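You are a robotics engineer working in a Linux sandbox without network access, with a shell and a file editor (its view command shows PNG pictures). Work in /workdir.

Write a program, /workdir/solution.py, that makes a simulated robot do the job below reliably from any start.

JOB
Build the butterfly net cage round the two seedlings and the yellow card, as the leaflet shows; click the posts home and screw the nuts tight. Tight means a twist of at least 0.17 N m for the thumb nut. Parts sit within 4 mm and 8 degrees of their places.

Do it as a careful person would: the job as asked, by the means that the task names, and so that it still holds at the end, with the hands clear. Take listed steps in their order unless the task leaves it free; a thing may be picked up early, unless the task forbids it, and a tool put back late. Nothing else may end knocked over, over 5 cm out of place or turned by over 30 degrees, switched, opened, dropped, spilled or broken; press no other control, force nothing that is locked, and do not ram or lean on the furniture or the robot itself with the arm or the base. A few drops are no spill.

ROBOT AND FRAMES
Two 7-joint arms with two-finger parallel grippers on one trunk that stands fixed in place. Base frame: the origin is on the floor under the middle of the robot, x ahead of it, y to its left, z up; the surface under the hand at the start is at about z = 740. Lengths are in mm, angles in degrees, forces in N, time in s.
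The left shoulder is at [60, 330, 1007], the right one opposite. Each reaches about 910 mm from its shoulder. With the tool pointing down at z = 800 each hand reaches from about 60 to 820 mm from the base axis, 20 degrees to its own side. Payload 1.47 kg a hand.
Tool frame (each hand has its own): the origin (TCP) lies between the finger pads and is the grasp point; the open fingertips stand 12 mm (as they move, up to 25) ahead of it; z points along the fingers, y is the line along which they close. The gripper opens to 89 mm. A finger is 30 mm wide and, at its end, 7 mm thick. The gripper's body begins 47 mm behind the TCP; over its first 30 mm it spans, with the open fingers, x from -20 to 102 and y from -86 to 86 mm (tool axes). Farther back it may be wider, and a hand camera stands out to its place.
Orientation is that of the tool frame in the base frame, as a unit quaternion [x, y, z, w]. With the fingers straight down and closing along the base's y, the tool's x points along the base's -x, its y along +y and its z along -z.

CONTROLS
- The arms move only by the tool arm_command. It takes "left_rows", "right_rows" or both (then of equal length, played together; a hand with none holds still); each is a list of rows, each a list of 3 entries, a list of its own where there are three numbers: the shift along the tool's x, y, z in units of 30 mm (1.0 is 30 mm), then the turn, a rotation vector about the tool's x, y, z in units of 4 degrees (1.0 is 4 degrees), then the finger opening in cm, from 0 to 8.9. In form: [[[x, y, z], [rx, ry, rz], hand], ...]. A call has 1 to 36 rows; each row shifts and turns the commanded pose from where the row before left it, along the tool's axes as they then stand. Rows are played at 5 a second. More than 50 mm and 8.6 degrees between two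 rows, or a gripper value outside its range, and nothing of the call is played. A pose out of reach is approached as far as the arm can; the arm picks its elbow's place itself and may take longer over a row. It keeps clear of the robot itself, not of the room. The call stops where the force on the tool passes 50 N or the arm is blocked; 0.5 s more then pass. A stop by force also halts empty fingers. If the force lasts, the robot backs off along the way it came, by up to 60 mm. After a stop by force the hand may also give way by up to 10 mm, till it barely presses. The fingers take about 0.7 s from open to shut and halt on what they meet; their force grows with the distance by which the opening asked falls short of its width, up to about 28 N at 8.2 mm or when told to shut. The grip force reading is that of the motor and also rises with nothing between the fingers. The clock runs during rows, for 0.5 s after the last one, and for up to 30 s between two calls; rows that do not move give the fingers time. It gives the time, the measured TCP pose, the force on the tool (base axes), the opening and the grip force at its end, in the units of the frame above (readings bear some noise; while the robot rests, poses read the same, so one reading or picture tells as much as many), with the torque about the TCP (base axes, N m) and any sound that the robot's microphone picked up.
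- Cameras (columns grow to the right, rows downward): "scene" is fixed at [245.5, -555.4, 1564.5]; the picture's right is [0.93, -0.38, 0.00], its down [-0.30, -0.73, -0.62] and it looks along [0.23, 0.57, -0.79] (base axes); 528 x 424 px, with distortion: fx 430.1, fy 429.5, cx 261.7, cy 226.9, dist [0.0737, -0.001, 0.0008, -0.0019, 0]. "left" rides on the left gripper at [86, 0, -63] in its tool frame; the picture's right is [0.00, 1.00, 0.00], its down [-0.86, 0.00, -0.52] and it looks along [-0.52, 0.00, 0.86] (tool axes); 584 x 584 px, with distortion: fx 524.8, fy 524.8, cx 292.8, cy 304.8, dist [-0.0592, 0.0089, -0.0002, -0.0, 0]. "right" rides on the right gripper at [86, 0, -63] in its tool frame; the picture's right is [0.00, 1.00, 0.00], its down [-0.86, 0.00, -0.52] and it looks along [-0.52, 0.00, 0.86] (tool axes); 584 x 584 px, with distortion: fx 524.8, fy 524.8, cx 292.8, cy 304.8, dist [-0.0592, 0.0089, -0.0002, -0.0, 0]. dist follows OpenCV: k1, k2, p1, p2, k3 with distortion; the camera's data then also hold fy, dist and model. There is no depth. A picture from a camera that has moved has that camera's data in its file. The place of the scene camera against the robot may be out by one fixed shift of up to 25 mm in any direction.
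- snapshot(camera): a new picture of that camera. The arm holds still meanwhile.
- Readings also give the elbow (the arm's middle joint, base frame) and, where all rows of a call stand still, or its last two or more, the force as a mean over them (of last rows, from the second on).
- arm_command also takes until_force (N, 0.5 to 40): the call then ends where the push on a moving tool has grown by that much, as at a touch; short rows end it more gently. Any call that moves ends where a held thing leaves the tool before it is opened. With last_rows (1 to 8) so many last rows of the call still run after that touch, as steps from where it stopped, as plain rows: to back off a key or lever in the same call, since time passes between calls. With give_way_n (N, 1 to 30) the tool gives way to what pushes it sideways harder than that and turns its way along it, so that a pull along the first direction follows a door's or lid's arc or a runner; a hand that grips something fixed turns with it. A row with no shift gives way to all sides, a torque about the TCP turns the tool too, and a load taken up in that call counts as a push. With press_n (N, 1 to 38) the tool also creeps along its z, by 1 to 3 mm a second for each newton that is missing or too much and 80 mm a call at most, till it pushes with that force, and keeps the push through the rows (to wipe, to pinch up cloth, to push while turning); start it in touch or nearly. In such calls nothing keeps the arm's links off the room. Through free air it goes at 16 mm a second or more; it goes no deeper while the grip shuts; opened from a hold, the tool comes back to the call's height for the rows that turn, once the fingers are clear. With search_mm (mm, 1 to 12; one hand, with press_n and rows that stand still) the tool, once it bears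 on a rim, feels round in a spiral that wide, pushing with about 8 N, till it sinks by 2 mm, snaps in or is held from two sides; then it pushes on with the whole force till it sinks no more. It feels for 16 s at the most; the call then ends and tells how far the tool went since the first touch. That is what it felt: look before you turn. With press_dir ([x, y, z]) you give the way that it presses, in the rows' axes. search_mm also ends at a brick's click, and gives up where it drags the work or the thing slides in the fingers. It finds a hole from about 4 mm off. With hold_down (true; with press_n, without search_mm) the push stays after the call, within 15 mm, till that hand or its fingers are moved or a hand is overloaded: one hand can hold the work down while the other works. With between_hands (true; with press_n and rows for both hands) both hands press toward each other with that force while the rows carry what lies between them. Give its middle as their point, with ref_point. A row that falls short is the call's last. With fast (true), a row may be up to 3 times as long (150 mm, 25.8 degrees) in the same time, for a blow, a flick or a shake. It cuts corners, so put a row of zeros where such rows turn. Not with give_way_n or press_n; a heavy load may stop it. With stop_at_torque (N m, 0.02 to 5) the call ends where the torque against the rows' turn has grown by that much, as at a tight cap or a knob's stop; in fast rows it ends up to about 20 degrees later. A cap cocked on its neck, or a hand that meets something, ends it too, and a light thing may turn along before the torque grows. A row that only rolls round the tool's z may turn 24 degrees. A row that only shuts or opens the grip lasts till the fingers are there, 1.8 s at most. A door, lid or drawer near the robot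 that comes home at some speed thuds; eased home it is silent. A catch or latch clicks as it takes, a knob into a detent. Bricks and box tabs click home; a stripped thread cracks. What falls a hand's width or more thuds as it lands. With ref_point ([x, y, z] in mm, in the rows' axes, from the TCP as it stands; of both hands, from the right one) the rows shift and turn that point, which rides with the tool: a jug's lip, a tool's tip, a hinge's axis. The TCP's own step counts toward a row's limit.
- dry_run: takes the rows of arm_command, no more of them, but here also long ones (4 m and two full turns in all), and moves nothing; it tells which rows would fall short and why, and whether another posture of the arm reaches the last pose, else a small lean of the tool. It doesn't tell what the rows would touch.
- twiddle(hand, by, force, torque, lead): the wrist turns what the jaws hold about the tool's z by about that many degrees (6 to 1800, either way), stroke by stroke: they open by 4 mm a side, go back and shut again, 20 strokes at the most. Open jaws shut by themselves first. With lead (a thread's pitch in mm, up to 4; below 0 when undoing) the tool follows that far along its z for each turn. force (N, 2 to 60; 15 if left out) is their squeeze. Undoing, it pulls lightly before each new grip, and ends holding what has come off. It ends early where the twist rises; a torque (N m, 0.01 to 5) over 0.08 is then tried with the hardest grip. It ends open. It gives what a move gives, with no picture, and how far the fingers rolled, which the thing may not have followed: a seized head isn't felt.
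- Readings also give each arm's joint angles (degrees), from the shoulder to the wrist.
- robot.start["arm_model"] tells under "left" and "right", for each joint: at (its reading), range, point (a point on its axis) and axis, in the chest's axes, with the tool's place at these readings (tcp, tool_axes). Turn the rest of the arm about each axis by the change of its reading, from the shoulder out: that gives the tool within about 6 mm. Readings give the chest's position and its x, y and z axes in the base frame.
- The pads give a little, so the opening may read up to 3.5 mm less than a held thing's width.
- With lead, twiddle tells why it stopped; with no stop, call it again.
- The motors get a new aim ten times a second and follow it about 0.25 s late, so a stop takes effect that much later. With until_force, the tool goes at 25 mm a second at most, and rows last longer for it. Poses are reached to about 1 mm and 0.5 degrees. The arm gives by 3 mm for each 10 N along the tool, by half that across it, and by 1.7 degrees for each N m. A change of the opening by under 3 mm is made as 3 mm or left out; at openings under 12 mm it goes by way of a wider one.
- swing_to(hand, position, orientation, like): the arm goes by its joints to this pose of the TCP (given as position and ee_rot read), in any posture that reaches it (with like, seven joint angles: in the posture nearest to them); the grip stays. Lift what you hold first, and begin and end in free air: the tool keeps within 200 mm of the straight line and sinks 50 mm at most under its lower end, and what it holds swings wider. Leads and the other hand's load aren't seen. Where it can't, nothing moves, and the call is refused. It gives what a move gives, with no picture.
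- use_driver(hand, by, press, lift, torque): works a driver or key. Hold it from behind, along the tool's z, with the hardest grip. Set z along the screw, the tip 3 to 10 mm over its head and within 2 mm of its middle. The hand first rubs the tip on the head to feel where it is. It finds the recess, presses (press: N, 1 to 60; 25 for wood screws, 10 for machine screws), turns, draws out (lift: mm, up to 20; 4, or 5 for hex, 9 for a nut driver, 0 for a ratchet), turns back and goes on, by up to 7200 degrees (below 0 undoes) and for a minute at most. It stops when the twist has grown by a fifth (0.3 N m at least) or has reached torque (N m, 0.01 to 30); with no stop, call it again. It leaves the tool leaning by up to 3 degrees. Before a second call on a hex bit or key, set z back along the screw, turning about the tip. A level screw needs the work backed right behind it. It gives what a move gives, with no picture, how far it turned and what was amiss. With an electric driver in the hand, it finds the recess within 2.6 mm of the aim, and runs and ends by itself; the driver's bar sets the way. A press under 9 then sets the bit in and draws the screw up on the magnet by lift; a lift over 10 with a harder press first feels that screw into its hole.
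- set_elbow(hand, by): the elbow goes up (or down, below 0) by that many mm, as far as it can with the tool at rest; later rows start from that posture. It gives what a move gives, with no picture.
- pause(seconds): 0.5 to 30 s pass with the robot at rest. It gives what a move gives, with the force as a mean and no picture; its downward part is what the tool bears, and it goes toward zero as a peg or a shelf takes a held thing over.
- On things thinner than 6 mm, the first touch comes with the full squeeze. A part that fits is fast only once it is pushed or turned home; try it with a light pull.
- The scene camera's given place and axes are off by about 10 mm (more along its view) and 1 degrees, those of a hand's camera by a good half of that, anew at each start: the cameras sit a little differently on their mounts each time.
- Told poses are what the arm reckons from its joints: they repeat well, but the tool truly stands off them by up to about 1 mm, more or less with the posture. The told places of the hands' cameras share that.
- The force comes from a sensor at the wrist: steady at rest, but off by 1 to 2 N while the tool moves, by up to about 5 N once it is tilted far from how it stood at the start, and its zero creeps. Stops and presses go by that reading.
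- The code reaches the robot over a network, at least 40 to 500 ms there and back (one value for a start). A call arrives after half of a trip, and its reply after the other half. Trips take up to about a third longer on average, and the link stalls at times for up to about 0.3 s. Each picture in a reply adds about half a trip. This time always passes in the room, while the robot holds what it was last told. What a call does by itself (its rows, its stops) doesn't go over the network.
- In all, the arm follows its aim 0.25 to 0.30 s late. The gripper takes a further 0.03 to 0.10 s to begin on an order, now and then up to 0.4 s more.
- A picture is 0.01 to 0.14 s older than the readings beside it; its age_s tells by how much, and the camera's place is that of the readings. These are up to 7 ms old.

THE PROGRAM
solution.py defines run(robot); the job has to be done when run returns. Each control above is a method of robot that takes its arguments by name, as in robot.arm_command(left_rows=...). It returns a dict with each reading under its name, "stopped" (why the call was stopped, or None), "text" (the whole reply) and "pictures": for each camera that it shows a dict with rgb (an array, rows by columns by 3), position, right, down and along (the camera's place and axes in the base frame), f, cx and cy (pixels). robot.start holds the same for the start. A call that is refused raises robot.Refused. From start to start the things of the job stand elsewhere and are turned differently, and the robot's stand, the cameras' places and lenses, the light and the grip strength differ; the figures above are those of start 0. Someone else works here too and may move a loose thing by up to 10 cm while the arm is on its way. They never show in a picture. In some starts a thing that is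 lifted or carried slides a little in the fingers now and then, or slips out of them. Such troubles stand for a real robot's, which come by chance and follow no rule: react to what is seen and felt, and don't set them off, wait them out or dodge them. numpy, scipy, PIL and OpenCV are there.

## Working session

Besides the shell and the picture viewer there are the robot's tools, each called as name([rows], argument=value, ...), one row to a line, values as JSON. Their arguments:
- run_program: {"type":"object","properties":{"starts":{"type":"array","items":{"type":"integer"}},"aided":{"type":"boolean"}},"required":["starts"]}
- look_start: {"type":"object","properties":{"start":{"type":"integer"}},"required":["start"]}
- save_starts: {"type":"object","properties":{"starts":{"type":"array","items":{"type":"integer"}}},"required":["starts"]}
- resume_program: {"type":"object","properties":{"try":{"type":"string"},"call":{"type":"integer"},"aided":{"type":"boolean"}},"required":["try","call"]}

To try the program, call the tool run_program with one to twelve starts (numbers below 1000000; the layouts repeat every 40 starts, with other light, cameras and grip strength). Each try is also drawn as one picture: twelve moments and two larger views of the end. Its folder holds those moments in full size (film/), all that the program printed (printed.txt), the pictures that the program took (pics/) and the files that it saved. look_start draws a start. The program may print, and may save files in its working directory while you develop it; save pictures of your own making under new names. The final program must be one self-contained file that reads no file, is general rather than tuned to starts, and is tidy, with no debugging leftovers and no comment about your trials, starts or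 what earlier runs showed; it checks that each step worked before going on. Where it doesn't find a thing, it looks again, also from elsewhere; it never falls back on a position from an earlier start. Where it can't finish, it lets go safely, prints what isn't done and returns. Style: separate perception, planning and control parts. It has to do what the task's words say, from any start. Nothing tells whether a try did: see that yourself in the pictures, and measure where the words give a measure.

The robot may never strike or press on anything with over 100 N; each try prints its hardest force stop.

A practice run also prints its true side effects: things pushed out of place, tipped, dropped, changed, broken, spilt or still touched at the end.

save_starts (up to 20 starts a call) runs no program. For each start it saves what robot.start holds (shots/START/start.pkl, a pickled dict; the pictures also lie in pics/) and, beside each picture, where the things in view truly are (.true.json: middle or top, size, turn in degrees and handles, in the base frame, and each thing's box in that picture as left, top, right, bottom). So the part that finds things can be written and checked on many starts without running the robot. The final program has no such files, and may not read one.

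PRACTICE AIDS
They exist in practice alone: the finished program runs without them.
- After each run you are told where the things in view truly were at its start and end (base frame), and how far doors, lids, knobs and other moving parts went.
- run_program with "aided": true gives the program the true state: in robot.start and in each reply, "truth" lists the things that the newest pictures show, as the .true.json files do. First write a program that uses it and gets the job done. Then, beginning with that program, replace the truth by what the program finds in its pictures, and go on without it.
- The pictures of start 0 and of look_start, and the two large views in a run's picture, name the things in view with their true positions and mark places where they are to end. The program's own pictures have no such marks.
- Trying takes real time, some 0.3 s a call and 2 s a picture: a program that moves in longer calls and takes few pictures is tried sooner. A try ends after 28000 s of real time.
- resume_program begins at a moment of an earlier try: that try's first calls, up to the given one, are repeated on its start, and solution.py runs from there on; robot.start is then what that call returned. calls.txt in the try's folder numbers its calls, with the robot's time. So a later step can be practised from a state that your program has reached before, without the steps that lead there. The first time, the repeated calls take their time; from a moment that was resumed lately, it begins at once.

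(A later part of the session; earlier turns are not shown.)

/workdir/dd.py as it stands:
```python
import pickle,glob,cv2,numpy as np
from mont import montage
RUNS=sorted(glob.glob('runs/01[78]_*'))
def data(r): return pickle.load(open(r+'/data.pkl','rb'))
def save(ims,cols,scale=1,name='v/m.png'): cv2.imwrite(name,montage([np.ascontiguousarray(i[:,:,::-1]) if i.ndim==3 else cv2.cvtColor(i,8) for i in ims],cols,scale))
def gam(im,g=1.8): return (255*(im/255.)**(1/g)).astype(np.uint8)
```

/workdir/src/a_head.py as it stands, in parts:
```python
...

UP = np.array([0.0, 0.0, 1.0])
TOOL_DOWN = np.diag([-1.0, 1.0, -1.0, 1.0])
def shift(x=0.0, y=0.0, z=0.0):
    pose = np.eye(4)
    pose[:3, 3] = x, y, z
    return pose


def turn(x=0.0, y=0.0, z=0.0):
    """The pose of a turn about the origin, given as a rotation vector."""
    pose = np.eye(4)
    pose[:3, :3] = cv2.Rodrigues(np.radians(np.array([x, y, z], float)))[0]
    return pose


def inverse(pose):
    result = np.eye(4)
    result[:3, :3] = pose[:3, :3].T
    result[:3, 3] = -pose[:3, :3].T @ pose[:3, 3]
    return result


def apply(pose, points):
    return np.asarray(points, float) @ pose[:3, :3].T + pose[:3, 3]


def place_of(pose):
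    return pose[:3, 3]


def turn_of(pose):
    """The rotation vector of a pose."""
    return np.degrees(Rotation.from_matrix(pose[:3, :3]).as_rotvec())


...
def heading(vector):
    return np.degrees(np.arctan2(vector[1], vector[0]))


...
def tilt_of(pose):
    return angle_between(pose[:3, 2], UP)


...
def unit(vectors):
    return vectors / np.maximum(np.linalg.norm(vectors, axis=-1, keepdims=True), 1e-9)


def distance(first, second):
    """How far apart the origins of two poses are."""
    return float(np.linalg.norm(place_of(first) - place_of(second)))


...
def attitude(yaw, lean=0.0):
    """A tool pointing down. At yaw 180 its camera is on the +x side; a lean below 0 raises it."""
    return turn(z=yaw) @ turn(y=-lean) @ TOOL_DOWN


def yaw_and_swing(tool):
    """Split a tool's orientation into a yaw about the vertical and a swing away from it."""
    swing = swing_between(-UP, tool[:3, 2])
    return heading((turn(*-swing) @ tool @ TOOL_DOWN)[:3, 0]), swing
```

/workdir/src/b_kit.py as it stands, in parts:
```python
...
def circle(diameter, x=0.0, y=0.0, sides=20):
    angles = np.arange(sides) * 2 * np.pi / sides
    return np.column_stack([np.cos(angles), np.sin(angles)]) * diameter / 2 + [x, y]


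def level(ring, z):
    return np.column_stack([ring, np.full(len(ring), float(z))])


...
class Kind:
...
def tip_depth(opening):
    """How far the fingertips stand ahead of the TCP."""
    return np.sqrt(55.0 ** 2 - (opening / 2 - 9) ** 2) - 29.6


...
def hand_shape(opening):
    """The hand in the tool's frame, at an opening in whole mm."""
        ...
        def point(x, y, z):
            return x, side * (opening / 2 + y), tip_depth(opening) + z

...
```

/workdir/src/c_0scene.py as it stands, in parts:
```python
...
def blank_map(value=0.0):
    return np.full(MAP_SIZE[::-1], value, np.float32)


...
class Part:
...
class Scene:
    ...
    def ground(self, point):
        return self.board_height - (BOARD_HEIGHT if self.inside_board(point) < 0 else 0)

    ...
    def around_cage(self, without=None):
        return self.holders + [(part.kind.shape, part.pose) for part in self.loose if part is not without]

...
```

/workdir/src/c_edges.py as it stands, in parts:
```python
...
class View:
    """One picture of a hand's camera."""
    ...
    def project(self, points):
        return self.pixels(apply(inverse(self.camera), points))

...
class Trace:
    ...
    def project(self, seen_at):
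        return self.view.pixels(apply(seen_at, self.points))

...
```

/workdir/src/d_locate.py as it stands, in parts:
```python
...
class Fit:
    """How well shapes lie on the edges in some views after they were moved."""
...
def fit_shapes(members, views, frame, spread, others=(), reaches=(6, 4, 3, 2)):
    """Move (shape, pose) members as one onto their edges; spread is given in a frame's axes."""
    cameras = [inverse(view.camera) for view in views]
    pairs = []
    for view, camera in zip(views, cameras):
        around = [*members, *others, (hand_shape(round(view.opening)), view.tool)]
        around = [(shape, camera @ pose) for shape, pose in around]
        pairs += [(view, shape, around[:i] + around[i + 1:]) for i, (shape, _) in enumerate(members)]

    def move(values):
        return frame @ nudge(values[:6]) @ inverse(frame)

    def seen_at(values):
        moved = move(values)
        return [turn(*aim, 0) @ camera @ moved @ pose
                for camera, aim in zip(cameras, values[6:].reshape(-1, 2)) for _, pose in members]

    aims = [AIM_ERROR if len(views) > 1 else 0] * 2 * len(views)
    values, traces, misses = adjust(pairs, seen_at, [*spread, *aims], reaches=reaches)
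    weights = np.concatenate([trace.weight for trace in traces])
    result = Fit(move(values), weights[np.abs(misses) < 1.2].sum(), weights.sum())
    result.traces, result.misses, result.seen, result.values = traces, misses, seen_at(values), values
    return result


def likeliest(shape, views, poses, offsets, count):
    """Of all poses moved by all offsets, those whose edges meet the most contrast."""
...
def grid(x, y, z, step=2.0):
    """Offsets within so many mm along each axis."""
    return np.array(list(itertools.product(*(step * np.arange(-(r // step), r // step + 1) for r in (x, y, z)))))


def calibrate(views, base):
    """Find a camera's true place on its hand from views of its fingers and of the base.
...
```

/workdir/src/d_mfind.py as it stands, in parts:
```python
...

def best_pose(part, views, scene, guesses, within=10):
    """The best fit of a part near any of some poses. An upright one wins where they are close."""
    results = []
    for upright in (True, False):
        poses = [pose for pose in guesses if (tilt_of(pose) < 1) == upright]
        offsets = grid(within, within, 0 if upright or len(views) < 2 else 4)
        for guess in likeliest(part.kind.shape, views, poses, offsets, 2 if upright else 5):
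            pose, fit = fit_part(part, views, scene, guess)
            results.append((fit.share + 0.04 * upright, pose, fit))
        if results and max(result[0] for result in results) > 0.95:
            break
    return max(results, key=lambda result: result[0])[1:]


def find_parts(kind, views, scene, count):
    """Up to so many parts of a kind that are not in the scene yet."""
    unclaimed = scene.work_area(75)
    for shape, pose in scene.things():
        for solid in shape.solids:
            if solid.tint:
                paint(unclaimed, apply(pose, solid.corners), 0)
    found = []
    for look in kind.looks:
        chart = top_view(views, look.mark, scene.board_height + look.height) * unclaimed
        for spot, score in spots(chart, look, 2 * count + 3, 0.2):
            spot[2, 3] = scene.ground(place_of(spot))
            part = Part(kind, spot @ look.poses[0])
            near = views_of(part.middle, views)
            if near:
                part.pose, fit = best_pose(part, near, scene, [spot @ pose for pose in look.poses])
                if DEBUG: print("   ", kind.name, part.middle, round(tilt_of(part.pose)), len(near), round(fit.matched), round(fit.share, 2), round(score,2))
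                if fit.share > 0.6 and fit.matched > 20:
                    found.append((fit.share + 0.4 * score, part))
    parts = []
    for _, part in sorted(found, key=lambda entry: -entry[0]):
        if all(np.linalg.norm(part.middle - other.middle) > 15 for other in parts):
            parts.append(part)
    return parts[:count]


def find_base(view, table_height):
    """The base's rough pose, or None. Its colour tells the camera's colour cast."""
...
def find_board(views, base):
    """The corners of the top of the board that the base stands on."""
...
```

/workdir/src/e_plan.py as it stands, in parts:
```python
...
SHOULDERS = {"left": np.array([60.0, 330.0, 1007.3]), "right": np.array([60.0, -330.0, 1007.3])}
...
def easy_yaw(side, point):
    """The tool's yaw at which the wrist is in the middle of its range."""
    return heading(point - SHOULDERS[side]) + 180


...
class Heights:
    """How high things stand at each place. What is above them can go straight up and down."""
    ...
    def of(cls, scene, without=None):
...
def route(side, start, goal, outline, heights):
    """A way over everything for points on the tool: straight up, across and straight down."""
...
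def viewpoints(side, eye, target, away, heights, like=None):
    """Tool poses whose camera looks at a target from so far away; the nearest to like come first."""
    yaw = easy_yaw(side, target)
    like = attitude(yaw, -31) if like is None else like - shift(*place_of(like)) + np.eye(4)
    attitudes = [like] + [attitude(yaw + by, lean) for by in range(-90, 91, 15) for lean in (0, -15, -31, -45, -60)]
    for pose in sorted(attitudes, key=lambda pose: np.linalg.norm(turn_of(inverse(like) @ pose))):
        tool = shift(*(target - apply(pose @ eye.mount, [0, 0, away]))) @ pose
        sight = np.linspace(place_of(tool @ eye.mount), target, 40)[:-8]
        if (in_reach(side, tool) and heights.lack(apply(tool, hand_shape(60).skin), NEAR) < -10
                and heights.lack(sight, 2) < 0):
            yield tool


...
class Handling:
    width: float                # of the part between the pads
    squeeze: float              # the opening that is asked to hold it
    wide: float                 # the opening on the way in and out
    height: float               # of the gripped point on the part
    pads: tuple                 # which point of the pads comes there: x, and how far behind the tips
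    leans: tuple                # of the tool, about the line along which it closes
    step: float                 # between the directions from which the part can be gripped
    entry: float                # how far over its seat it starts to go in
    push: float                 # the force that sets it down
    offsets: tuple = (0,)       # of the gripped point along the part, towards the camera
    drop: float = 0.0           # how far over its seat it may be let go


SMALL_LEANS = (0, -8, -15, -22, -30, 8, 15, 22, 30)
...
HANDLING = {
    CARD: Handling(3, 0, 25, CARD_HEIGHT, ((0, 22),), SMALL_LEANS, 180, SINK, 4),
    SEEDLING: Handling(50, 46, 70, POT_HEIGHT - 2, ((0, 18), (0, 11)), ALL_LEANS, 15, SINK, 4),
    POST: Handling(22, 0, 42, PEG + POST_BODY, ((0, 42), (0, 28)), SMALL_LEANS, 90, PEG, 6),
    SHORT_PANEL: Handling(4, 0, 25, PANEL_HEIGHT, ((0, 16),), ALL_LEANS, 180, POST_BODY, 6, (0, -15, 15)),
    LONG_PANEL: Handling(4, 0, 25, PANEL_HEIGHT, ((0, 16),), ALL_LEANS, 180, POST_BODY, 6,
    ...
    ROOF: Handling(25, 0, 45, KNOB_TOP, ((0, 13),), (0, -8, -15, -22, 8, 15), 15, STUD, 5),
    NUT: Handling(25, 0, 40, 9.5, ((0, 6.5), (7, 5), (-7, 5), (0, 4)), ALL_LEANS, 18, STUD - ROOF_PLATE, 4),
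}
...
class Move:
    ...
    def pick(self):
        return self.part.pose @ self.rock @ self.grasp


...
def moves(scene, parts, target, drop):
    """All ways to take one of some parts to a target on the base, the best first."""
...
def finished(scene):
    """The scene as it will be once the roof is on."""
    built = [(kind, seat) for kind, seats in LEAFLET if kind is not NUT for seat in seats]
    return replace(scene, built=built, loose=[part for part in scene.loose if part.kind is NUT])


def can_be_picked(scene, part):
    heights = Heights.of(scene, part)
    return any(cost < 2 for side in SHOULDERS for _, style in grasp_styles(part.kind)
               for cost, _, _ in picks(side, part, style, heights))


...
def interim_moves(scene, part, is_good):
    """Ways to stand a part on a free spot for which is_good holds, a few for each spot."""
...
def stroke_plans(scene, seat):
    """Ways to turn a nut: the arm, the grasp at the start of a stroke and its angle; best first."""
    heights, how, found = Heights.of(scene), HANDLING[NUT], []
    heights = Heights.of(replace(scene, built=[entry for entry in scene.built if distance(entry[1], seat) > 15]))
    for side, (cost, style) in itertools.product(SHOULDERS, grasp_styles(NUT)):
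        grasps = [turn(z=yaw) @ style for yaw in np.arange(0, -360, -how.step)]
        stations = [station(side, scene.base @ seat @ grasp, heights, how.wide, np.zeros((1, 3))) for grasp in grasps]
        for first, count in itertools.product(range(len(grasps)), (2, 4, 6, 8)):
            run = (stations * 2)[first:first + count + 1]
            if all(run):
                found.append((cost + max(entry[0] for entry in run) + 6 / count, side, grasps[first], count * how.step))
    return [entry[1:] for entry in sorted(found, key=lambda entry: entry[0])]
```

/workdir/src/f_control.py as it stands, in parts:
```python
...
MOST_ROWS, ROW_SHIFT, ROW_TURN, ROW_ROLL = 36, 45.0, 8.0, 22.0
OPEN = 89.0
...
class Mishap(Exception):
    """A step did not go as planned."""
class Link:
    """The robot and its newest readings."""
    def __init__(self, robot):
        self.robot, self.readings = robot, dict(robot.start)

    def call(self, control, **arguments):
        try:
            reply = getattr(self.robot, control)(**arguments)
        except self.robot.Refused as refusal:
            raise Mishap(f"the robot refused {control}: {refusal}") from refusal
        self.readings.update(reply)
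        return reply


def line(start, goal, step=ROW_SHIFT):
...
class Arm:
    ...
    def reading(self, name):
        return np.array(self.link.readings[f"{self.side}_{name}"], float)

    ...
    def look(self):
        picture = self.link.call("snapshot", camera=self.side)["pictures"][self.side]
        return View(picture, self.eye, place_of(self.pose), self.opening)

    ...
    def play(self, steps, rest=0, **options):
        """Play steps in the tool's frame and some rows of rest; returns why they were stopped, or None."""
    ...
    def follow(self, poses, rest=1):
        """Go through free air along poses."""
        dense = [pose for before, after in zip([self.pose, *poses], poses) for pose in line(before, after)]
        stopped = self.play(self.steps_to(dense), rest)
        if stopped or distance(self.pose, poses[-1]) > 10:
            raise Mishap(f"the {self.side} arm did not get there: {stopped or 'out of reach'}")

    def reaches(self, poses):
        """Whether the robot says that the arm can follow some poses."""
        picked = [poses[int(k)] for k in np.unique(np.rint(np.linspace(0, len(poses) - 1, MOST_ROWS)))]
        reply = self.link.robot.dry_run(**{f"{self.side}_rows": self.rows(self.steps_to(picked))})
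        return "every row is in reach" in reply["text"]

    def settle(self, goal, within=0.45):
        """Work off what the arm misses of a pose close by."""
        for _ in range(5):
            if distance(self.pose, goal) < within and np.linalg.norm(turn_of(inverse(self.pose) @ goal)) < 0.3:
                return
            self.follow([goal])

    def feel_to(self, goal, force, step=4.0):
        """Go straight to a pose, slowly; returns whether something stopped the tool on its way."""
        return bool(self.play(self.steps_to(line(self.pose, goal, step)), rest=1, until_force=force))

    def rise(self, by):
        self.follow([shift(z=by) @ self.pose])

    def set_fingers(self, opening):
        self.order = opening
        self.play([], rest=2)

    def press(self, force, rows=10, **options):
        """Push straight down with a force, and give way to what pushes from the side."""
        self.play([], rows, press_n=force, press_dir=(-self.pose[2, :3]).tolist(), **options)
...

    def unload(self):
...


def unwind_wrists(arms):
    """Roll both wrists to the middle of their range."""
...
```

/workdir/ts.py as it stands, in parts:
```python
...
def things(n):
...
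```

```bash
cd /workdir && python3 - <<'EOF'
import re
def sub(path,a,b):
    s=open(path).read(); assert a in s,(path,a); open(path,'w').write(s.replace(a,b))
sub('src/d_locate.py',"    result = Fit(move(values), weights[np.abs(misses) < 1.2].sum(), weights.sum())\n    result.traces, result.misses, result.seen, result.values = traces, misses, seen_at(values), values\n    return result\n",
"    LAST.update(traces=traces, misses=misses, seen=seen_at(values), values=values)  # dev\n    return Fit(move(values), weights[np.abs(misses) < 1.2].sum(), weights.sum())\n")
sub('src/d_mfind.py','round(fit.share, 2), round(score,2))\n','round(fit.share, 2), round(score,2))  # dev\n')
sub('src/a_head.py','UP = np.array','LAST, DEBUG = {}, False  # dev\nUP = np.array')
sub('src/e_plan.py',"    heights, how, found = Heights.of(scene), HANDLING[NUT], []\n","    how, found = HANDLING[NUT], []\n")
sub('src/f_control.py',"        self.robot, self.readings = robot, dict(robot.start)\n","        self.robot, self.readings = robot, dict(robot.start)\n        self.snaps = 0                      # how often a part was heard to click home\n")
sub('src/f_control.py',"        self.readings.update(reply)\n","        self.readings.update(reply)\n        self.snaps += \"snap\" in str(reply.get(\"heard\"))\n        trace_call(control, arguments, reply)  # dev\n")
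sub('src/d_mfind.py',"            results.append((fit.share + 0.04 * upright, pose, fit))","            results.append((fit.share + 0.04 * upright, levelled(part.kind, pose), fit))")
sub('src/d_mfind.py',"def best_pose(",'''def levelled(kind, pose):
    """A round part that is tilted, turned about its axis so that its y axis is level."""
    if kind.period or tilt_of(pose) < 1:
        return pose
    return pose @ turn(z=heading(-pose[2, :2]))


def best_pose(''')
open('src/d_nheld.py','w').write('''

def fit_held(kind, view, held):
    """A part's pose in the tool's frame, and the fit. It may have slid or swung between the pads."""
    pads = view.tool @ shift(z=tip_depth(view.opening) - 10)
    spread = [2, 0.3, 2, 0.3, 3, 2 if kind is ROOF else 0.3]

    def fitted(pose):
        fit = fit_shapes([(kind.shape, pose)], [view], pads, spread, reaches=(10, 6, 4, 2))
        return inverse(view.tool) @ fit.move @ pose, fit

    results = [fitted(view.tool @ held)]
    if results[0][1].share < 0.7:
        swung = [pads @ turn(y=by) @ inverse(pads) @ view.tool @ held for by in range(-24, 25, 3)]
        slides = grid(8, 0, 16, 1.0) @ view.tool[:3, :3].T
        results += [fitted(pose) for pose in likeliest(kind.shape, [view], swung, slides, 4)]
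    return max(results, key=lambda result: result[1].share + 0.1 * (result is results[0]))


def fit_cage(view, scene, base, others=(), reaches=(8, 5, 3, 2)):
    """Fit the base and what is firm on it near a guess; returns the base's pose and the fit."""
    cage = replace(scene, base=base).cage()
    firm = [member for member in cage if member[0] in (BASE.shape, POST.shape, ROOF.shape)]
    around = [member for member in cage if member[0] not in (BASE.shape, POST.shape, ROOF.shape)]
    fit = fit_shapes(firm, [view], base, [3, 3, 0.7, 0, 0, 1.5], [*around, *scene.around_cage(), *others], reaches)
    return fit.move @ base, fit


def search_cage(view, scene, within, others=()):
    """The best fit of the cage within some mm of where it was."""
    kind, seat = next((entry for entry in scene.built if entry[0] is ROOF), (BASE, shift()))
    turned = [scene.base @ turn(z=by) @ seat for by in np.arange(-within / 4, within / 4 + 0.1, 1.5)]
    guesses = likeliest(kind.shape, [view], turned, grid(within, within, 0, 2.5), 3)
    results = [fit_cage(view, scene, guess @ inverse(seat), others) for guess in guesses]
    return max(results, key=lambda result: result[1].matched)


def fit_seated(kind, seat, view, scene):
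    """Fit a part that should sit at a seat; returns its pose on the base and the fit."""
    pose = scene.base @ seat
    around = replace(scene, built=[entry for entry in scene.built if entry[1] is not seat]).things()
    fit = fit_shapes([(kind.shape, pose)], [view], pose, [1, 1, 2, 1, 1, 2 * bool(kind.period)], around)
    return inverse(scene.base) @ fit.move @ pose, fit
''')
EOF
cat > src/g_job.py <<'EOF'


# ======================================================================================
# The job
# ======================================================================================

TABLE_HEIGHT = 740.0
RESTS = {"left": shift(330, 480, 1150) @ attitude(200), "right": shift(330, -430, 1150) @ attitude(160)}
SWEEP = [(540, 30), (540, 250), (540, -200), (400, 30), (680, 30)]        # where to look for the base
SURVEY = {"right": [(-45, -150), (40, -330), (-120, -330)],               # where to look round it
          "left": [(-45, 130), (40, 330), (-100, 250), (-100, 450)]}
FINDING_ORDER = (ROOF, LONG_PANEL, SHORT_PANEL, CARD, POST, SEEDLING, NUT)
NEEDED = {kind: len(seats) for kind, seats in LEAFLET}
ATTEMPTS = 6


class Moved(Mishap):
    """A part is not where the plan took it to be."""


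class Bench:
    """Both arms and the scene: getting about and looking."""

    def __init__(self, robot):
        self.link = Link(robot)
        self.arms = {side: Arm(self.link, side) for side in ("right", "left")}
        self.scene = None

    def heights(self):
        if self.scene is None or self.scene.board is None:
            return Heights(blank_map(TABLE_HEIGHT + 60))
        return Heights.of(self.scene)

    def way_over(self, arm, goal, heights, load=()):
        outline = np.vstack([hand_shape(round(arm.opening)).skin, *load])
        return route(arm.side, arm.pose, goal, outline, heights)

    def rest(self, arm):
        if distance(arm.pose, RESTS[arm.side]) > 20:
            way = self.way_over(arm, RESTS[arm.side], self.heights())
            arm.follow(way[:1])
            arm.follow(way[1:])

    def go_over(self, arm, goal, load=()):
        """Take a hand to above a pose, clear of everything, with the other hand out of the way."""
        for other in self.arms.values():
            if other is not arm:
                self.rest(other)
        way = self.way_over(arm, goal, self.heights(), load)
        if distance(arm.pose, way[0]) > 1:
            arm.follow(way[:1], rest=0)
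        arm.follow(way[1:], rest=0)

    def go_to(self, arm, goal, load=()):
        self.go_over(arm, goal, load)
        arm.follow([goal])

    def look_at(self, arm, target, away, like=None):
        """A view of a point, or None if that hand cannot get one."""
        heights = self.heights()
        for tool in itertools.islice(viewpoints(arm.side, arm.eye, target, away, heights, like), 6):
            if arm.reaches(self.way_over(arm, tool, heights) + [tool]):
                self.go_to(arm, tool)
                return arm.look()
        return None

    def nearest_arms(self, point):
        return sorted(self.arms.values(), key=lambda arm: np.linalg.norm(point - SHOULDERS[arm.side]))

    def any_look_at(self, target, away, first=None, like=None):
        for arm in [first] * bool(first) + self.nearest_arms(target):
            view = self.look_at(arm, target, away, like)
            if view:
                return view
        raise Mishap("no hand can look there")

    def learn_eye(self, arm):
        """Find the base with a hand's camera, and by it the camera's true place; returns the views."""
        inward = 1 if arm.side == "right" else -1
        targets = [np.array([x, y - 100 * inward, TABLE_HEIGHT]) for x, y in SWEEP]
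        for target in ([place_of(self.scene.base)] if self.scene else []) + targets:
            overview = self.look_at(arm, target, 540)
            base = overview and find_base(overview, TABLE_HEIGHT)
            if base is None:
                continue
            middle, views = place_of(base), []
            for away, by, lean, opening in ((430, 0, -31, OPEN), (280, 0, -31, 45), (280, 35 * inward, -15, 0)):
                arm.set_fingers(opening)
                views.append(self.look_at(arm, middle, away, attitude(easy_yaw(arm.side, middle) + by, lean)))
            arm.set_fingers(OPEN)
            if all(views):
                mount, base, share = calibrate(views, base)
                note("calibrated", arm.side, share, place_of(base), place_of(inverse(arm.eye.told_mount) @ mount))  # dev
                if share > 0.5:
                    arm.eye.mount, self.scene = mount, Scene(base)
                    return [overview, *views]
        raise Mishap(f"the {arm.side} camera does not find the base")

    def survey(self):
        """Find the base, the board and the parts."""
        unwind_wrists(list(self.arms.values()))
        views = []
        for arm in self.arms.values():
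            views += self.learn_eye(arm)
            for x, y in SURVEY[arm.side]:
                views.append(self.look_at(arm, place_of(self.scene.base) + [x, y, -BASE_HEIGHT], 480))
        views = [view for view in views if view]
        self.scene.board = find_board(views, self.scene.base)
        self.add_parts(views)

    def missing(self, kind):
        return (NEEDED[kind] - sum(part.kind is kind for part in self.scene.loose)
                - sum(entry[0] is kind for entry in self.scene.built))

    def add_parts(self, views):
        for kind in FINDING_ORDER:
            if self.missing(kind):
                for part in find_parts(kind, views, self.scene, self.missing(kind)):
                    note("found", kind.name, part.middle, round(tilt_of(part.pose)))  # dev
                    self.scene.loose.append(part)
                    if kind.holder:
                        self.scene.holders.append((kind.holder, part.pose))

    def search(self, kind, near):
        """Look for a missing part all over the board, beginning near a point."""
        board = self.scene.board
        targets = [board[0] + (board[1] - board[0]) * a + (board[3] - board[0]) * b
                   for a, b in itertools.product((0.1, 0.37, 0.63, 0.9), repeat=2)]
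        looked_at = []
        for target in [np.array([*near[:2], board[0, 2]])] + sorted(targets, key=lambda t: np.linalg.norm(t - near)):
            if self.missing(kind) and all(np.linalg.norm(target - other) > 130 for other in looked_at):
                looked_at.append(target)
                arm = self.nearest_arms(target)[0]
                views = [self.look_at(arm, target, 400, attitude(easy_yaw(arm.side, target) + by, -15))
                         for by in (-50, 50)]
                self.add_parts([view for view in views if view])

    def examine(self, part, arm, like):
        """Look at a part from close by and correct its pose."""
        away = 260 if part.kind in (SHORT_PANEL, LONG_PANEL, ROOF) else 180
        top = apply(part.pose, [0, 0, HANDLING[part.kind].height])
        if tilt_of(part.pose) < 1:
            view = self.any_look_at(top, away, arm, like)
            pose, fit = best_pose(part, [view], self.scene, [part.pose], 4)
            note("examined", part.kind.name, fit, place_of(pose) - place_of(part.pose), turn_of(pose @ inverse(part.pose)))  # dev
            if fit.share > 0.7:
                part.pose = pose
                return
        views = [self.any_look_at(part.middle, away + 30, arm, attitude(easy_yaw(arm.side, top) + by, -5))
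                 for by in (-55, 55)]
        spot = shift(*part.middle[:2], self.scene.ground(part.middle)) @ turn(z=heading(part.pose[:3, 0]))
        others = [spot @ pose for look in part.kind.looks for pose in look.poses]
        pose, fit = best_pose(part, views, self.scene, [part.pose, *others])
        note("examined twice", part.kind.name, fit, place_of(pose) - place_of(part.pose), tilt_of(pose))  # dev
        if fit.share < 0.6:
            self.scene.loose.remove(part)
            self.search(part.kind, part.middle)
            raise Moved(f"a {part.kind.name} is not where it was")
        part.pose = pose

    def locate_cage(self, view, others=()):
        """Correct the cage's pose from a view; returns whether the view showed it well enough."""
        base, fit = fit_cage(view, self.scene, self.scene.base, others)
        if fit.share < 0.55:
            base, fit = search_cage(view, self.scene, 12, others)
        note("cage", fit, place_of(base) - place_of(self.scene.base), turn_of(base @ inverse(self.scene.base))[2])  # dev
        if fit.share < 0.5 or fit.matched < 25:
            return False
        self.scene.base = base
        return True

    def look_at_cage(self, arm, seat, away=260, like=None):
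        """A view of a seat, with the cage's pose corrected by it."""
        for _ in range(2):
            view = self.any_look_at(place_of(self.scene.base @ seat), away, arm, like)
            if self.locate_cage(view):
                return view
            base, fit = search_cage(self.any_look_at(place_of(self.scene.base), 480, arm), self.scene, 110)
            if fit.share > 0.5:
                self.scene.base = base
        raise Mishap("the cage is not to be seen")


class Builder:
    """Taking parts to their seats."""

    def __init__(self, bench):
        self.bench, self.scene = bench, bench.scene
        self.move = self.held = None        # the move under way, and its part's pose in the tool's frame
        self.failed = []

    @property
    def arm(self):
        return self.bench.arms[self.move.side]

    def choose(self, found):
        """The first of some moves that differs from those that failed, and that the arm can do."""
        def is_like(move, other):
            return (move.side == other.side and move.part is other.part
                    and np.linalg.norm(turn_of(inverse(move.grasp) @ other.grasp)) < 10)

        heights, turned_down = self.bench.heights(), []
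        for move in found:
            if len(turned_down) < 25 and not any(is_like(move, other) for other in self.failed + turned_down):
                arm, goal = self.bench.arms[move.side], self.scene.base @ move.target @ move.grasp
                load = apply(inverse(move.grasp), move.part.kind.shape.skin)
                there = self.bench.way_over(arm, move.pick, heights)
                onward = route(move.side, move.pick, goal, np.vstack([hand_shape(30).skin, load]), heights)
                if arm.reaches([*there, move.pick], [*onward, shift(z=move.drop) @ goal]):
                    return move
                turned_down.append(move)
        return None

    def holds(self):
        width = HANDLING[self.move.part.kind].width
        return max(0.4 * width, width - 6) < self.arm.opening < width + 4

    def check_hold(self):
        if not self.holds():
            raise Mishap(f"the {self.move.part.kind.name} is not in the fingers")

    def load(self):
        return [apply(self.held, self.move.part.kind.shape.skin)]

    def take(self, move):
        self.move = move
        arm, part, how, planned = self.arm, move.part, HANDLING[move.part.kind], move.pick
        note("take", part.kind.name, move.side, round(move.cost, 1), place_of(planned), yaw_and_swing(planned))  # dev
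        self.bench.examine(part, arm, planned)
        if distance(planned, move.pick) > 4 or np.linalg.norm(turn_of(inverse(planned) @ move.pick)) > 6:
            raise Moved(f"a {part.kind.name} is a little off")
        arm.set_fingers(how.wide)
        self.bench.go_over(arm, move.pick)
        above = shift(z=min(arm.pose[2, 3] - move.pick[2, 3], how.pads[0][1] + 25)) @ move.pick
        arm.follow([above])
        arm.settle(above, 0.8)
        if arm.feel_to(move.pick, 5, 5.0) and distance(arm.pose, move.pick) > 2:
            raise Mishap(f"the hand met something on its way to a {part.kind.name}")
        arm.settle(move.pick, 0.6)
        arm.set_fingers(how.squeeze)
        note("gripped", arm.opening, arm.reading("force"), place_of(arm.pose) - place_of(move.pick))  # dev
        self.check_hold()
        self.held = inverse(move.grasp)
        self.scene.loose.remove(part)

    def hover(self):
        """Bring the held part over its target, and see how it and the cage truly stand."""
        arm, move, kind = self.arm, self.move, self.move.part.kind
        goal = self.scene.base @ move.target @ inverse(self.held)
        aside = -unit(goal[:2, 0]) * (12 if kind is NUT else 0)
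        self.bench.go_over(arm, shift(*aside, HANDLING[kind].entry + 15) @ goal, self.load())
        arm.play([], rest=2)
        self.check_hold()
        view = arm.look()
        held, fit = fit_held(kind, view, self.held)
        note("held", fit, place_of(held @ move.grasp), turn_of(held @ move.grasp), arm.opening)  # dev
        keep(view, "hover", self.scene, kind, self.held, move.target)  # dev
        if fit.share > 0.5:
            self.held = held
        if kind is not ROOF:
            self.bench.locate_cage(view, [(kind.shape, view.tool @ self.held)])

    def goal(self):
        """The tool's pose at which the held part is at its target."""
        return self.scene.base @ self.move.target @ inverse(self.held)

    def height_left(self):
        return self.arm.pose[2, 3] - self.goal()[2, 3]

    def lower(self, entry, force):
        """Bring the held part down from just over its entry, until it bears."""
        arm, start = self.arm, shift(z=entry + 3) @ self.goal()
        arm.follow([shift(z=max(self.height_left(), entry + 3)) @ self.goal(), start])
        arm.settle(start)
        arm.feel_to(shift(z=self.move.drop or -3) @ self.goal(), force, 2.0 if entry < 20 else 4.0)
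        note("lowered", self.height_left(), arm.reading("force"), place_of(arm.pose) - place_of(self.goal()))  # dev

    def insert(self):
        """Set the held part into its seat, feeling for the way in if it lands on a rim."""
        arm, kind = self.arm, self.move.part.kind
        how = HANDLING[kind]
        for _ in range(3):
            self.hover()
            self.lower(how.entry, how.push)
            if self.height_left() > how.proud + self.move.drop + 2.5:
                arm.press(8, rows=2, search_mm=4)
                note("searched", self.height_left(), place_of(arm.pose) - place_of(self.goal()))  # dev
                if not self.move.drop:
                    arm.feel_to(shift(z=-self.height_left() - 3) @ arm.pose, how.push + 2, 3.0)
            self.check_hold()
            if self.height_left() < how.proud + self.move.drop + 2.5:
                return
            arm.rise(how.entry + 10 - self.height_left())
        raise Mishap(f"the {kind.name} does not go into its seat")

    def let_go(self):
        self.arm.set_fingers(HANDLING[self.move.part.kind].wide)
        self.held = None

    def click_home(self, snaps):
        """Press a post that is held in its socket until it clicks, at last with the fingertips."""
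        arm, link = self.arm, self.bench.link
        if link.snaps == snaps:
            arm.press(37, 12, give_way_n=1.5)
            note("pressed", self.height_left(), arm.reading("force"), link.snaps - snaps)  # dev
            arm.unload()
        self.let_go()
        if link.snaps == snaps:
            top = self.scene.base @ self.move.target @ shift(z=PEG + POST_BODY)
            touch = top @ shift(*-place_of(self.move.grasp)) @ self.move.grasp @ shift(z=-tip_depth(11))
            arm.follow([shift(z=touch[2, 3] + 25 - arm.pose[2, 3]) @ arm.pose, shift(z=25) @ touch])
            arm.set_fingers(11)
            arm.feel_to(shift(z=-3) @ touch, 6, 3.0)
            arm.press(38, 12, give_way_n=1.5)
            arm.unload()
            note("pressed with tips", arm.pose[2, 3] - touch[2, 3], link.snaps - snaps)  # dev
            if link.snaps == snaps and arm.pose[2, 3] - touch[2, 3] > 3.5:
                raise Mishap("a post does not click home")

    def set_down(self):
        """Put the held part on the board, or back where it was taken."""
        self.hover()
        self.lower(8, 4)
        self.let_go()
        self.scene.loose.append(Part(self.move.part.kind, self.scene.base @ self.move.target))

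    def relocate(self, parts, is_good):
        """Stand one of some parts on a free spot."""
        for part in parts:
            move = self.choose(interim_moves(self.scene, part, is_good))
            if move:
                self.take(move)
                self.set_down()
                return
        raise Mishap(f"no {parts[0].kind.name} can be got at")

    def recover(self):
        """After a mishap, put a held part back where it was and leave the hand free."""
        if self.held is None:
            return
        arm, part = self.arm, self.move.part
        if self.holds():
            self.move = replace(self.move, target=inverse(self.scene.base) @ part.pose, drop=0.0)
            self.bench.go_over(arm, self.goal(), self.load())
            self.lower(25, 5)
            self.scene.loose.append(part)
        self.let_go()

    def attempt(self, step, *arguments):
        """Try a step until it is done; it returns False when it only came nearer to that."""
        mishaps = 0
        while True:
            try:
                if step(*arguments):
                    self.failed = []
                    return
            except Mishap as mishap:
                print(f"Trying again: {mishap}.")
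                mishaps += 0.4 if isinstance(mishap, Moved) else 1
                if self.move and not isinstance(mishap, Moved):
                    self.failed.append(self.move)
                self.recover()
                if mishaps >= ATTEMPTS:
                    raise
            else:
                mishaps += 0.4
                if mishaps >= ATTEMPTS:
                    raise Mishap("the step gets no further")

    def loose(self, kind):
        if not any(part.kind is kind for part in self.scene.loose):
            self.bench.search(kind, place_of(self.scene.base))
        parts = [part for part in self.scene.loose if part.kind is kind]
        if not parts:
            raise Mishap(f"a {kind.name} is not to be found")
        return parts

    def fill_seat(self, kind, seat):
        def plan(parts):
            return moves(self.scene, parts, seat, HANDLING[kind].drop)

        parts = self.loose(kind)
        move = self.choose(plan([part for part in parts if tilt_of(part.pose) < 8]))
        if not move:
            self.relocate(parts, lambda part: plan([part]))
            return False
        if kind is ROOF:
            self.bench.look_at_cage(self.bench.arms[move.side], seat, 330, self.scene.base @ move.target @ move.grasp)
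        self.take(move)
        snaps = self.bench.link.snaps
        self.insert()
        if kind is POST:
            self.click_home(snaps)
        else:
            self.let_go()
        self.scene.built.append((kind, seat))
        top = seat @ shift(z=HANDLING[kind].height)
        view = self.bench.look_at_cage(self.arm, top, 330 if kind is ROOF else 240, self.arm.pose @ turn(y=-15))
        pose, fit = fit_seated(kind, seat, view, self.scene)
        note("seated", kind.name, fit, place_of(inverse(seat) @ pose), turn_of(inverse(seat) @ pose))  # dev
        keep(view, "seated", self.scene, kind, None, seat)  # dev
        return True

    def lay_out_nuts(self):
        """Stand a nut elsewhere if the finished cage would be in the way of taking it."""
        self.bench.search(NUT, place_of(self.scene.base))
        later = finished(self.scene)
        awkward = [part for part in later.loose if tilt_of(part.pose) > 8 or not can_be_picked(later, part)]
        if awkward:
            self.relocate(awkward, lambda part: can_be_picked(later, part))
        return not awkward

    def build(self):
        for kind, seats in LEAFLET:
            if kind is POST:
                self.attempt(self.lay_out_nuts)
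            for seat in sorted(seats, key=lambda seat: -(self.scene.base @ seat)[0, 3]):
                self.attempt(self.fill_seat, kind, seat)


def run(robot):
    bench = Bench(robot)
    start_dev(bench)  # dev
    try:
        bench.survey()
        Builder(bench).build()
    except Mishap as mishap:
        print(f"Not done: {mishap}.")
    for arm in bench.arms.values():
        bench.rest(arm)
    end_dev(bench)  # dev
EOF
python3 - <<'EOF'
def sub(path,a,b):
    s=open(path).read(); assert a in s,(path,a); open(path,'w').write(s.replace(a,b))
sub('/workdir/src/f_control.py','''    def reaches(self, poses):
        """Whether the robot says that the arm can follow some poses."""
        picked = [poses[int(k)] for k in np.unique(np.rint(np.linspace(0, len(poses) - 1, MOST_ROWS)))]
''','''    def reaches(self, *ways):
        """Whether the robot says that the arm can follow some lists of poses, one after the other."""
        count = MOST_ROWS // len(ways) - 2
        picked = [pose for way in ways
                  for pose in [*way[:-2][::len(way) // count + 1], *way[-2:]]]
''')
sub('/workdir/src/e_plan.py','''    drop: float = 0.0           # how far over its seat it may be let go
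''','''    drop: float = 0.0           # how far over its seat it may be let go
    proud: float = 0.0          # how far over its seat it comes to bear
''')
sub('/workdir/src/e_plan.py','SMALL_LEANS, 90, PEG, 6),','SMALL_LEANS, 90, PEG, 6, proud=5),')
sub('/workdir/src/e_plan.py','STUD - ROOF_PLATE, 4),','STUD - ROOF_PLATE, 5, proud=4.5),')
EOF
cat > src/dev_tail.py <<'EOF'


import pickle, time, traceback
np.set_printoptions(precision=1, suppress=True, linewidth=200)
DEV = dict(bench=None, kept=[], log=open('log.txt', 'w'), calls=0)
def _f(x):
    if isinstance(x, Fit): return '[%.2f/%d]' % (x.share, x.matched)
    if isinstance(x, (float, np.floating)): return '%.2f' % x
    if isinstance(x, tuple): return ' '.join(_f(v) for v in x)
    return str(x)
def note(*a):
    DEV['log'].write('#%d t%.0f %s\n' % (DEV['calls'], DEV['bench'].link.readings['t'], ' '.join(_f(x) for x in a))); DEV['log'].flush()
def trace_call(control, arguments, reply):
    DEV['calls'] += 1
    if control == 'dry_run': return
    if reply.get('heard') or (reply.get('stopped') and not arguments.get('until_force')): note('   reply', control, reply.get('heard'), reply.get('stopped'))
def _scene(s):
    names = {k.shape: k.name for k in NEEDED}; hold = {k.holder: k.name for k in NEEDED if k.holder}
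    return dict(base=s.base, board=s.board, holders=[(hold[h], p) for h, p in s.holders], loose=[(p.kind.name, p.pose) for p in s.loose], built=[(k.name, p) for k, p in s.built])
def keep(view, tag, scene, kind, held, target):
    b = DEV['bench']; v = {k: x for k, x in view.__dict__.items() if k not in ('_kept', 'eye')}; v['rgb'] = cv2.imencode('.png', v['rgb'])[1]
    DEV['kept'].append(dict(tag=tag, view=v, eye=dict(view.eye.__dict__), scene=_scene(scene), kind=kind.name, held=held, target=target, truth=b.link.readings.get('truth'), call=DEV['calls'],
                            eyes={s: dict(a.eye.__dict__) for s, a in b.arms.items()}))
def start_dev(bench): DEV['bench'] = bench
def end_dev(bench): pass
_run = run
def run(robot):
    try: _run(robot)
    except Exception:
        note(traceback.format_exc()); print(traceback.format_exc()[-700:])
    pickle.dump(DEV['kept'], open('kept.pkl', 'wb'))
EOF
cat > build.py <<'EOF'
import os,sys
src=''.join(open('src/'+f).read() for f in sorted(os.listdir('src')) if f[1]=='_')
if 'final' in sys.argv: src=''.join(l for l in src.splitlines(True) if not l.rstrip().endswith('# dev'))
else: src+=open('src/dev_tail.py').read()+''.join(open(a).read() for a in sys.argv[1:])
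compile(src,'solution.py','exec'); open('solution.py','w').write(src); print(len(src.splitlines()),'lines')
EOF
sed -i 's/^        reply = self.link.robot.dry_run(\*\*{f"{self.side}_rows": self.rows(self.steps_to(picked))})/        reply = self.link.call("dry_run", **{f"{self.side}_rows": self.rows(self.steps_to(picked))})/' src/f_control.py
python3 build.py
```

```text
1773 lines
```

run_program(starts=[6], aided=true)

```text
start 6: the program ran to its end; ended at 204 s after 121 calls; force stops 0; side effects: none; picture: runs/019_start6/film.png
truly, at the start (base frame, mm): yellow pest card middle [539.0, -385.0, 789.0], turned -90.0 degrees; cauliflower seedling middle [456.0, 173.0, 794.0], turned 27.0 degrees; cauliflower seedling middle [507.0, 289.0, 794.0], turned -7.0 degrees; long net panel middle [679.0, -290.0, 799.0], turned -90.0 degrees; long net panel middle [624.0, -290.0, 799.0], turned -90.0 degrees; short net panel middle [569.0, -255.0, 799.0], turned -90.0 degrees; short net panel middle [514.0, -255.0, 799.0], turned -90.0 degrees; net roof middle [629.0, 255.0, 771.0], turned -90.0 degrees; corner post middle [429.0, -190.0, 814.0], turned -90.0 degrees; corner post middle [429.0, -255.0, 814.0], turned -90.0 degrees; corner post middle [429.0, -320.0, 814.0], turned -90.0 degrees; corner post middle [429.0, -385.0, 814.0], turned -90.0 degrees; thumb nut middle [384.0, 19.0, 757.0], turned -6.0 degrees; thumb nut middle [409.0, 347.0, 757.0], turned -167.0 degrees; thumb nut middle [391.0, 397.0, 757.0], turned -179.0 degrees; thumb nut middle [370.0, 101.0, 757.0], turned -11.0 degrees
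truly, at the end (base frame, mm): yellow pest card middle [566.0, -21.0, 794.0], turned -2.0 degrees; cauliflower seedling middle [456.0, 173.0, 794.0], turned 27.0 degrees; cauliflower seedling middle [507.0, 289.0, 794.0], turned -7.0 degrees; long net panel middle [679.0, -290.0, 799.0], turned -90.0 degrees; long net panel middle [624.0, -290.0, 799.0], turned -90.0 degrees; short net panel middle [569.0, -255.0, 799.0], turned -90.0 degrees; short net panel middle [514.0, -255.0, 799.0], turned -90.0 degrees; net roof middle [629.0, 255.0, 771.0], turned -90.0 degrees; corner post middle [429.0, -190.0, 814.0], turned -90.0 degrees; corner post middle [429.0, -255.0, 814.0], turned -90.0 degrees; corner post middle [429.0, -320.0, 814.0], turned -90.0 degrees; corner post middle [429.0, -385.0, 814.0], turned -90.0 degrees; thumb nut middle [384.0, 19.0, 757.0], turned -6.0 degrees; thumb nut middle [409.0, 347.0, 757.0], turned -168.0 degrees; thumb nut middle [391.0, 397.0, 757.0], turned -179.0 degrees; thumb nut middle [370.0, 101.0, 757.0], turned -11.0 degrees
Trying again: no hand can look there.
Trying again: no hand can look there.
Trying again: no hand can look there.
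Trying again: no hand can look there.
Trying again: no hand can look there.
Trying again: no hand can look there.
Not done: no hand can look there.
```

```bash
cd /workdir; cat runs/019_start6/log.txt; wc -l solution.py src/?_*.py
```

```text
#23 t34 calibrated right 0.90 [563.7 -19.8 767.7] [ 2.1 -7.  12.8]
#57 t75 calibrated left 0.92 [564.6 -19.8 767.9] [-6.7 -0.9 -4.1]
#73 t92 found roof [629.4 255.1 759.9] 0
#73 t92 found long panel [ 623.7 -292.2  799.9] 0
#73 t92 found long panel [ 678.7 -289.3  799.9] 0
#73 t92 found short panel [ 568.7 -257.3  799.9] 0
#73 t92 found short panel [ 513.8 -257.3  799.9] 0
#73 t92 found yellow card [ 538.7 -384.6  788.9] 0
#73 t92 found corner post [ 429.2 -190.1  812.9] 0
#73 t92 found corner post [ 429.1 -319.7  812.9] 0
#73 t92 found corner post [ 429.2 -384.4  812.9] 0
#73 t92 found corner post [ 429.1 -254.9  812.9] 0
#73 t92 found seedling [456.2 173.5 775.9] 0
#73 t92 found seedling [507.4 289.6 775.9] 0
#73 t92 found thumb nut [409.7 348.  758.9] 0
#73 t92 found thumb nut [384.5  19.6 758.9] 0
#73 t92 found thumb nut [391.8 398.  758.9] 0
#73 t92 found thumb nut [370.3 101.5 758.9] 0
#74 t92 take yellow card right 0.40 [ 538.7 -384.6  830.8] 90.25 [ 0. -0.  0.]
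#80 t114 examined yellow card [1.00/49] [0.1 0.1 0. ] [ 0.   0.  -0.2]
#95 t133 gripped 2.80 [-0.1 -0.2  0.3] [-0.2 -0.7  0.1]
#99 t140 held [0.79/30] [-0.2 -0.1 -0.4] [-0.  -2.1  0.1] 2.80
#99 t140 cage [1.00/162] [-1.  -0.1  0.2] 0.20
#106 t149 lowered 8.21 [-0.6 -0.1  0.1] [-0.5  0.3  8.2]
#107 t167 searched 0.21 [ 0.6 -0.5  0.2]
#113 t173 cage [0.95/266] [ 2.8 -0.8 -0.2] -0.55
#113 t173 seated yellow card [0.98/54] [ 0.1 -0.   0.2] [-0.   0.2 -1. ]
#114 t173 take seedling right -0.20 [456.2 173.5 799.9] -135.00 [ 0. -0.  0.]
#115 t173 take seedling right -0.20 [456.2 173.5 799.9] -120.00 [ 0. -0.  0.]
#116 t173 take seedling right -0.20 [456.2 173.5 799.9] -150.00 [ 0. -0.  0.]
#117 t173 take seedling right -0.20 [456.2 173.5 799.9] -105.00 [ 0. -0.  0.]
#118 t173 take seedling right -0.20 [456.2 173.5 799.9] -165.00 [ 0. -0.  0.]
#119 t173 take seedling right -0.20 [456.2 173.5 799.9] -90.00 [ 0. -0.  0.]
  1773 solution.py
   102 src/a_head.py
   275 src/b_kit.py
    69 src/c_0scene.py
   229 src/c_edges.py
    87 src/d_locate.py
   125 src/d_mfind.py
    43 src/d_nheld.py
   253 src/e_plan.py
   128 src/f_control.py
   431 src/g_job.py
  3515 total
```

```bash
cd /workdir && cat > kv.py <<'EOF'
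from pl import *
import pl
KINDS={k.name:k for k in NEEDED}
def scene_of(s):
    return Scene(s['base'],s['board'],[(KINDS[n].holder,p) for n,p in s['holders']],[Part(KINDS[n],p) for n,p in s['loose']],[(KINDS[n],p) for n,p in s['built']])
def load(run):
    K=pickle.load(open(glob.glob('runs/'+run+'*/kept.pkl')[0],'rb'))
    for k in K:
        v=View.__new__(View); v.__dict__.update(k['view']); v.rgb=cv2.imdecode(v.rgb,1); v._kept={}; v.eye=Eye.__new__(Eye); v.eye.__dict__.update(k['eye'])
        k['view']=v; k['scene']=scene_of(k['scene']); k['kind']=KINDS[k['kind']]
    return K
def shown(view,g=1.3,scale=1):
    im=cv2.resize(gam(view.rgb,g),None,fx=scale,fy=scale,interpolation=cv2.INTER_CUBIC); return mark(im,view,scale)
def mark(im,view,scale=1,good=(0,0,255)):
    k=0
    for T,seen in zip(LAST['traces'],LAST['seen']):
        m=LAST['misses'][k:k+len(T.points)]; k+=len(m)
        if T.view is view:
            for p,e in zip(T.project(seen),m): cv2.circle(im,tuple(np.int32(((p+.5)*scale-.5)*16)),24,good if abs(e)<1.2 else (255,0,255) if e<90 else (255,0,0),-1,cv2.LINE_AA,4)
    return im
EOF
python3 - <<'EOF'
from kv import *
K=load('019'); k=K[0]; v=k['view']
h,f=fit_held(k['kind'],v,k['held']); print(f); im=shown(v,scale=1.5)
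save([im],1)
EOF
python3 - <<'EOF'
def sub(path,a,b):
    s=open(path).read(); assert a in s,(path,a); open(path,'w').write(s.replace(a,b))
sub('/workdir/src/e_plan.py','''        sight = np.linspace(place_of(tool @ eye.mount), target, 40)[:-8]
''','''        sight = apply(tool @ eye.mount, np.linspace([0, 0, 0], [0, 0, away - 75], 40))
''')
sub('/workdir/src/g_job.py','''        if fit.share > 0.5:
            self.held = held
''','''        if fit.share > 5:
            self.held = held
''')
EOF
python3 build.py
```

```text
Fit(move=array([[  1.  ,   0.  ,   0.04, -31.7 ],
       [ -0.  ,   1.  ,   0.  ,   0.56],
       [ -0.04,  -0.  ,   1.  ,  21.83],
       [  0.  ,   0.  ,   0.  ,   1.  ]]), matched=np.float64(30.528081850108293), looked_for=np.float64(38.6050268829883))
1773 lines
```

View /workdir/v/m.png

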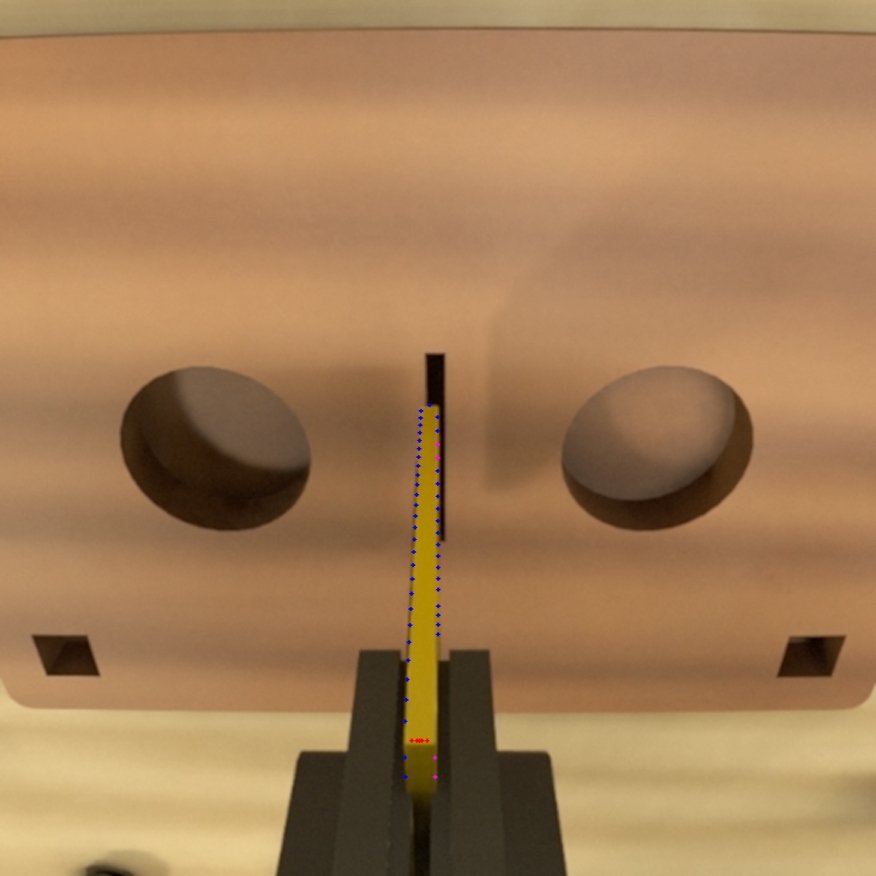

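run_program(starts=[6], aided=true)

```text
start 6: the program ran to its end; ended at 1665 s after 1041 calls; force stops 1, the hardest at 67 N; side effects: none; picture: runs/020_start6/film.png
truly, at the start (base frame, mm): yellow pest card middle [539.0, -385.0, 789.0], turned -90.0 degrees; cauliflower seedling middle [456.0, 173.0, 794.0], turned 27.0 degrees; cauliflower seedling middle [507.0, 289.0, 794.0], turned -7.0 degrees; long net panel middle [679.0, -290.0, 799.0], turned -90.0 degrees; long net panel middle [624.0, -290.0, 799.0], turned -90.0 degrees; short net panel middle [569.0, -255.0, 799.0], turned -90.0 degrees; short net panel middle [514.0, -255.0, 799.0], turned -90.0 degrees; net roof middle [629.0, 255.0, 771.0], turned -90.0 degrees; corner post middle [429.0, -190.0, 814.0], turned -90.0 degrees; corner post middle [429.0, -255.0, 814.0], turned -90.0 degrees; corner post middle [429.0, -320.0, 814.0], turned -90.0 degrees; corner post middle [429.0, -385.0, 814.0], turned -90.0 degrees; thumb nut middle [384.0, 19.0, 757.0], turned -6.0 degrees; thumb nut middle [409.0, 347.0, 757.0], turned -167.0 degrees; thumb nut middle [391.0, 397.0, 757.0], turned -179.0 degrees; thumb nut middle [370.0, 101.0, 757.0], turned -11.0 degrees
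truly, at the end (base frame, mm): yellow pest card middle [552.0, -20.0, 794.0], turned -1.0 degrees; cauliflower seedling middle [553.0, -70.0, 799.0], turned -78.0 degrees; cauliflower seedling middle [555.0, 24.0, 799.0], turned 52.0 degrees; long net panel middle [493.0, -23.0, 817.0], turned -91.0 degrees; long net panel middle [612.0, -23.0, 817.0], turned -91.0 degrees; short net panel middle [550.0, -117.0, 817.0], turned 179.0 degrees; short net panel middle [555.0, 73.0, 817.0], turned 179.0 degrees; net roof middle [406.0, 201.0, 763.0], turned -176.0 degrees; corner post middle [614.0, 71.0, 820.0], turned -1.0 degrees; corner post middle [491.0, -117.0, 820.0], turned -91.0 degrees; corner post middle [611.0, -119.0, 820.0], turned -90.0 degrees; corner post middle [494.0, 73.0, 820.0], turned -1.0 degrees; thumb nut middle [384.0, 19.0, 757.0], turned -6.0 degrees; thumb nut middle [410.0, 347.0, 757.0], turned -168.0 degrees; thumb nut middle [392.0, 397.0, 757.0], turned -179.0 degrees; thumb nut middle [371.0, 101.0, 757.0], turned -11.0 degrees
Trying again: a short panel is a little off.
Trying again: a short panel is a little off.
Trying again: a long panel is a little off.
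Trying again: the roof does not go into its seat.
Trying again: a roof is not where it was.
Trying again: a roof is not where it was.
Trying again: a roof is not where it was.
Trying again: a roof is not where it was.
Trying again: a roof is not where it was.
Trying again: a roof is not where it was.
Trying again: a roof is not where it was.
Trying again: the cage is not to be seen.
Trying again: the cage is not to be seen.
Not done: the cage is not to be seen.
```

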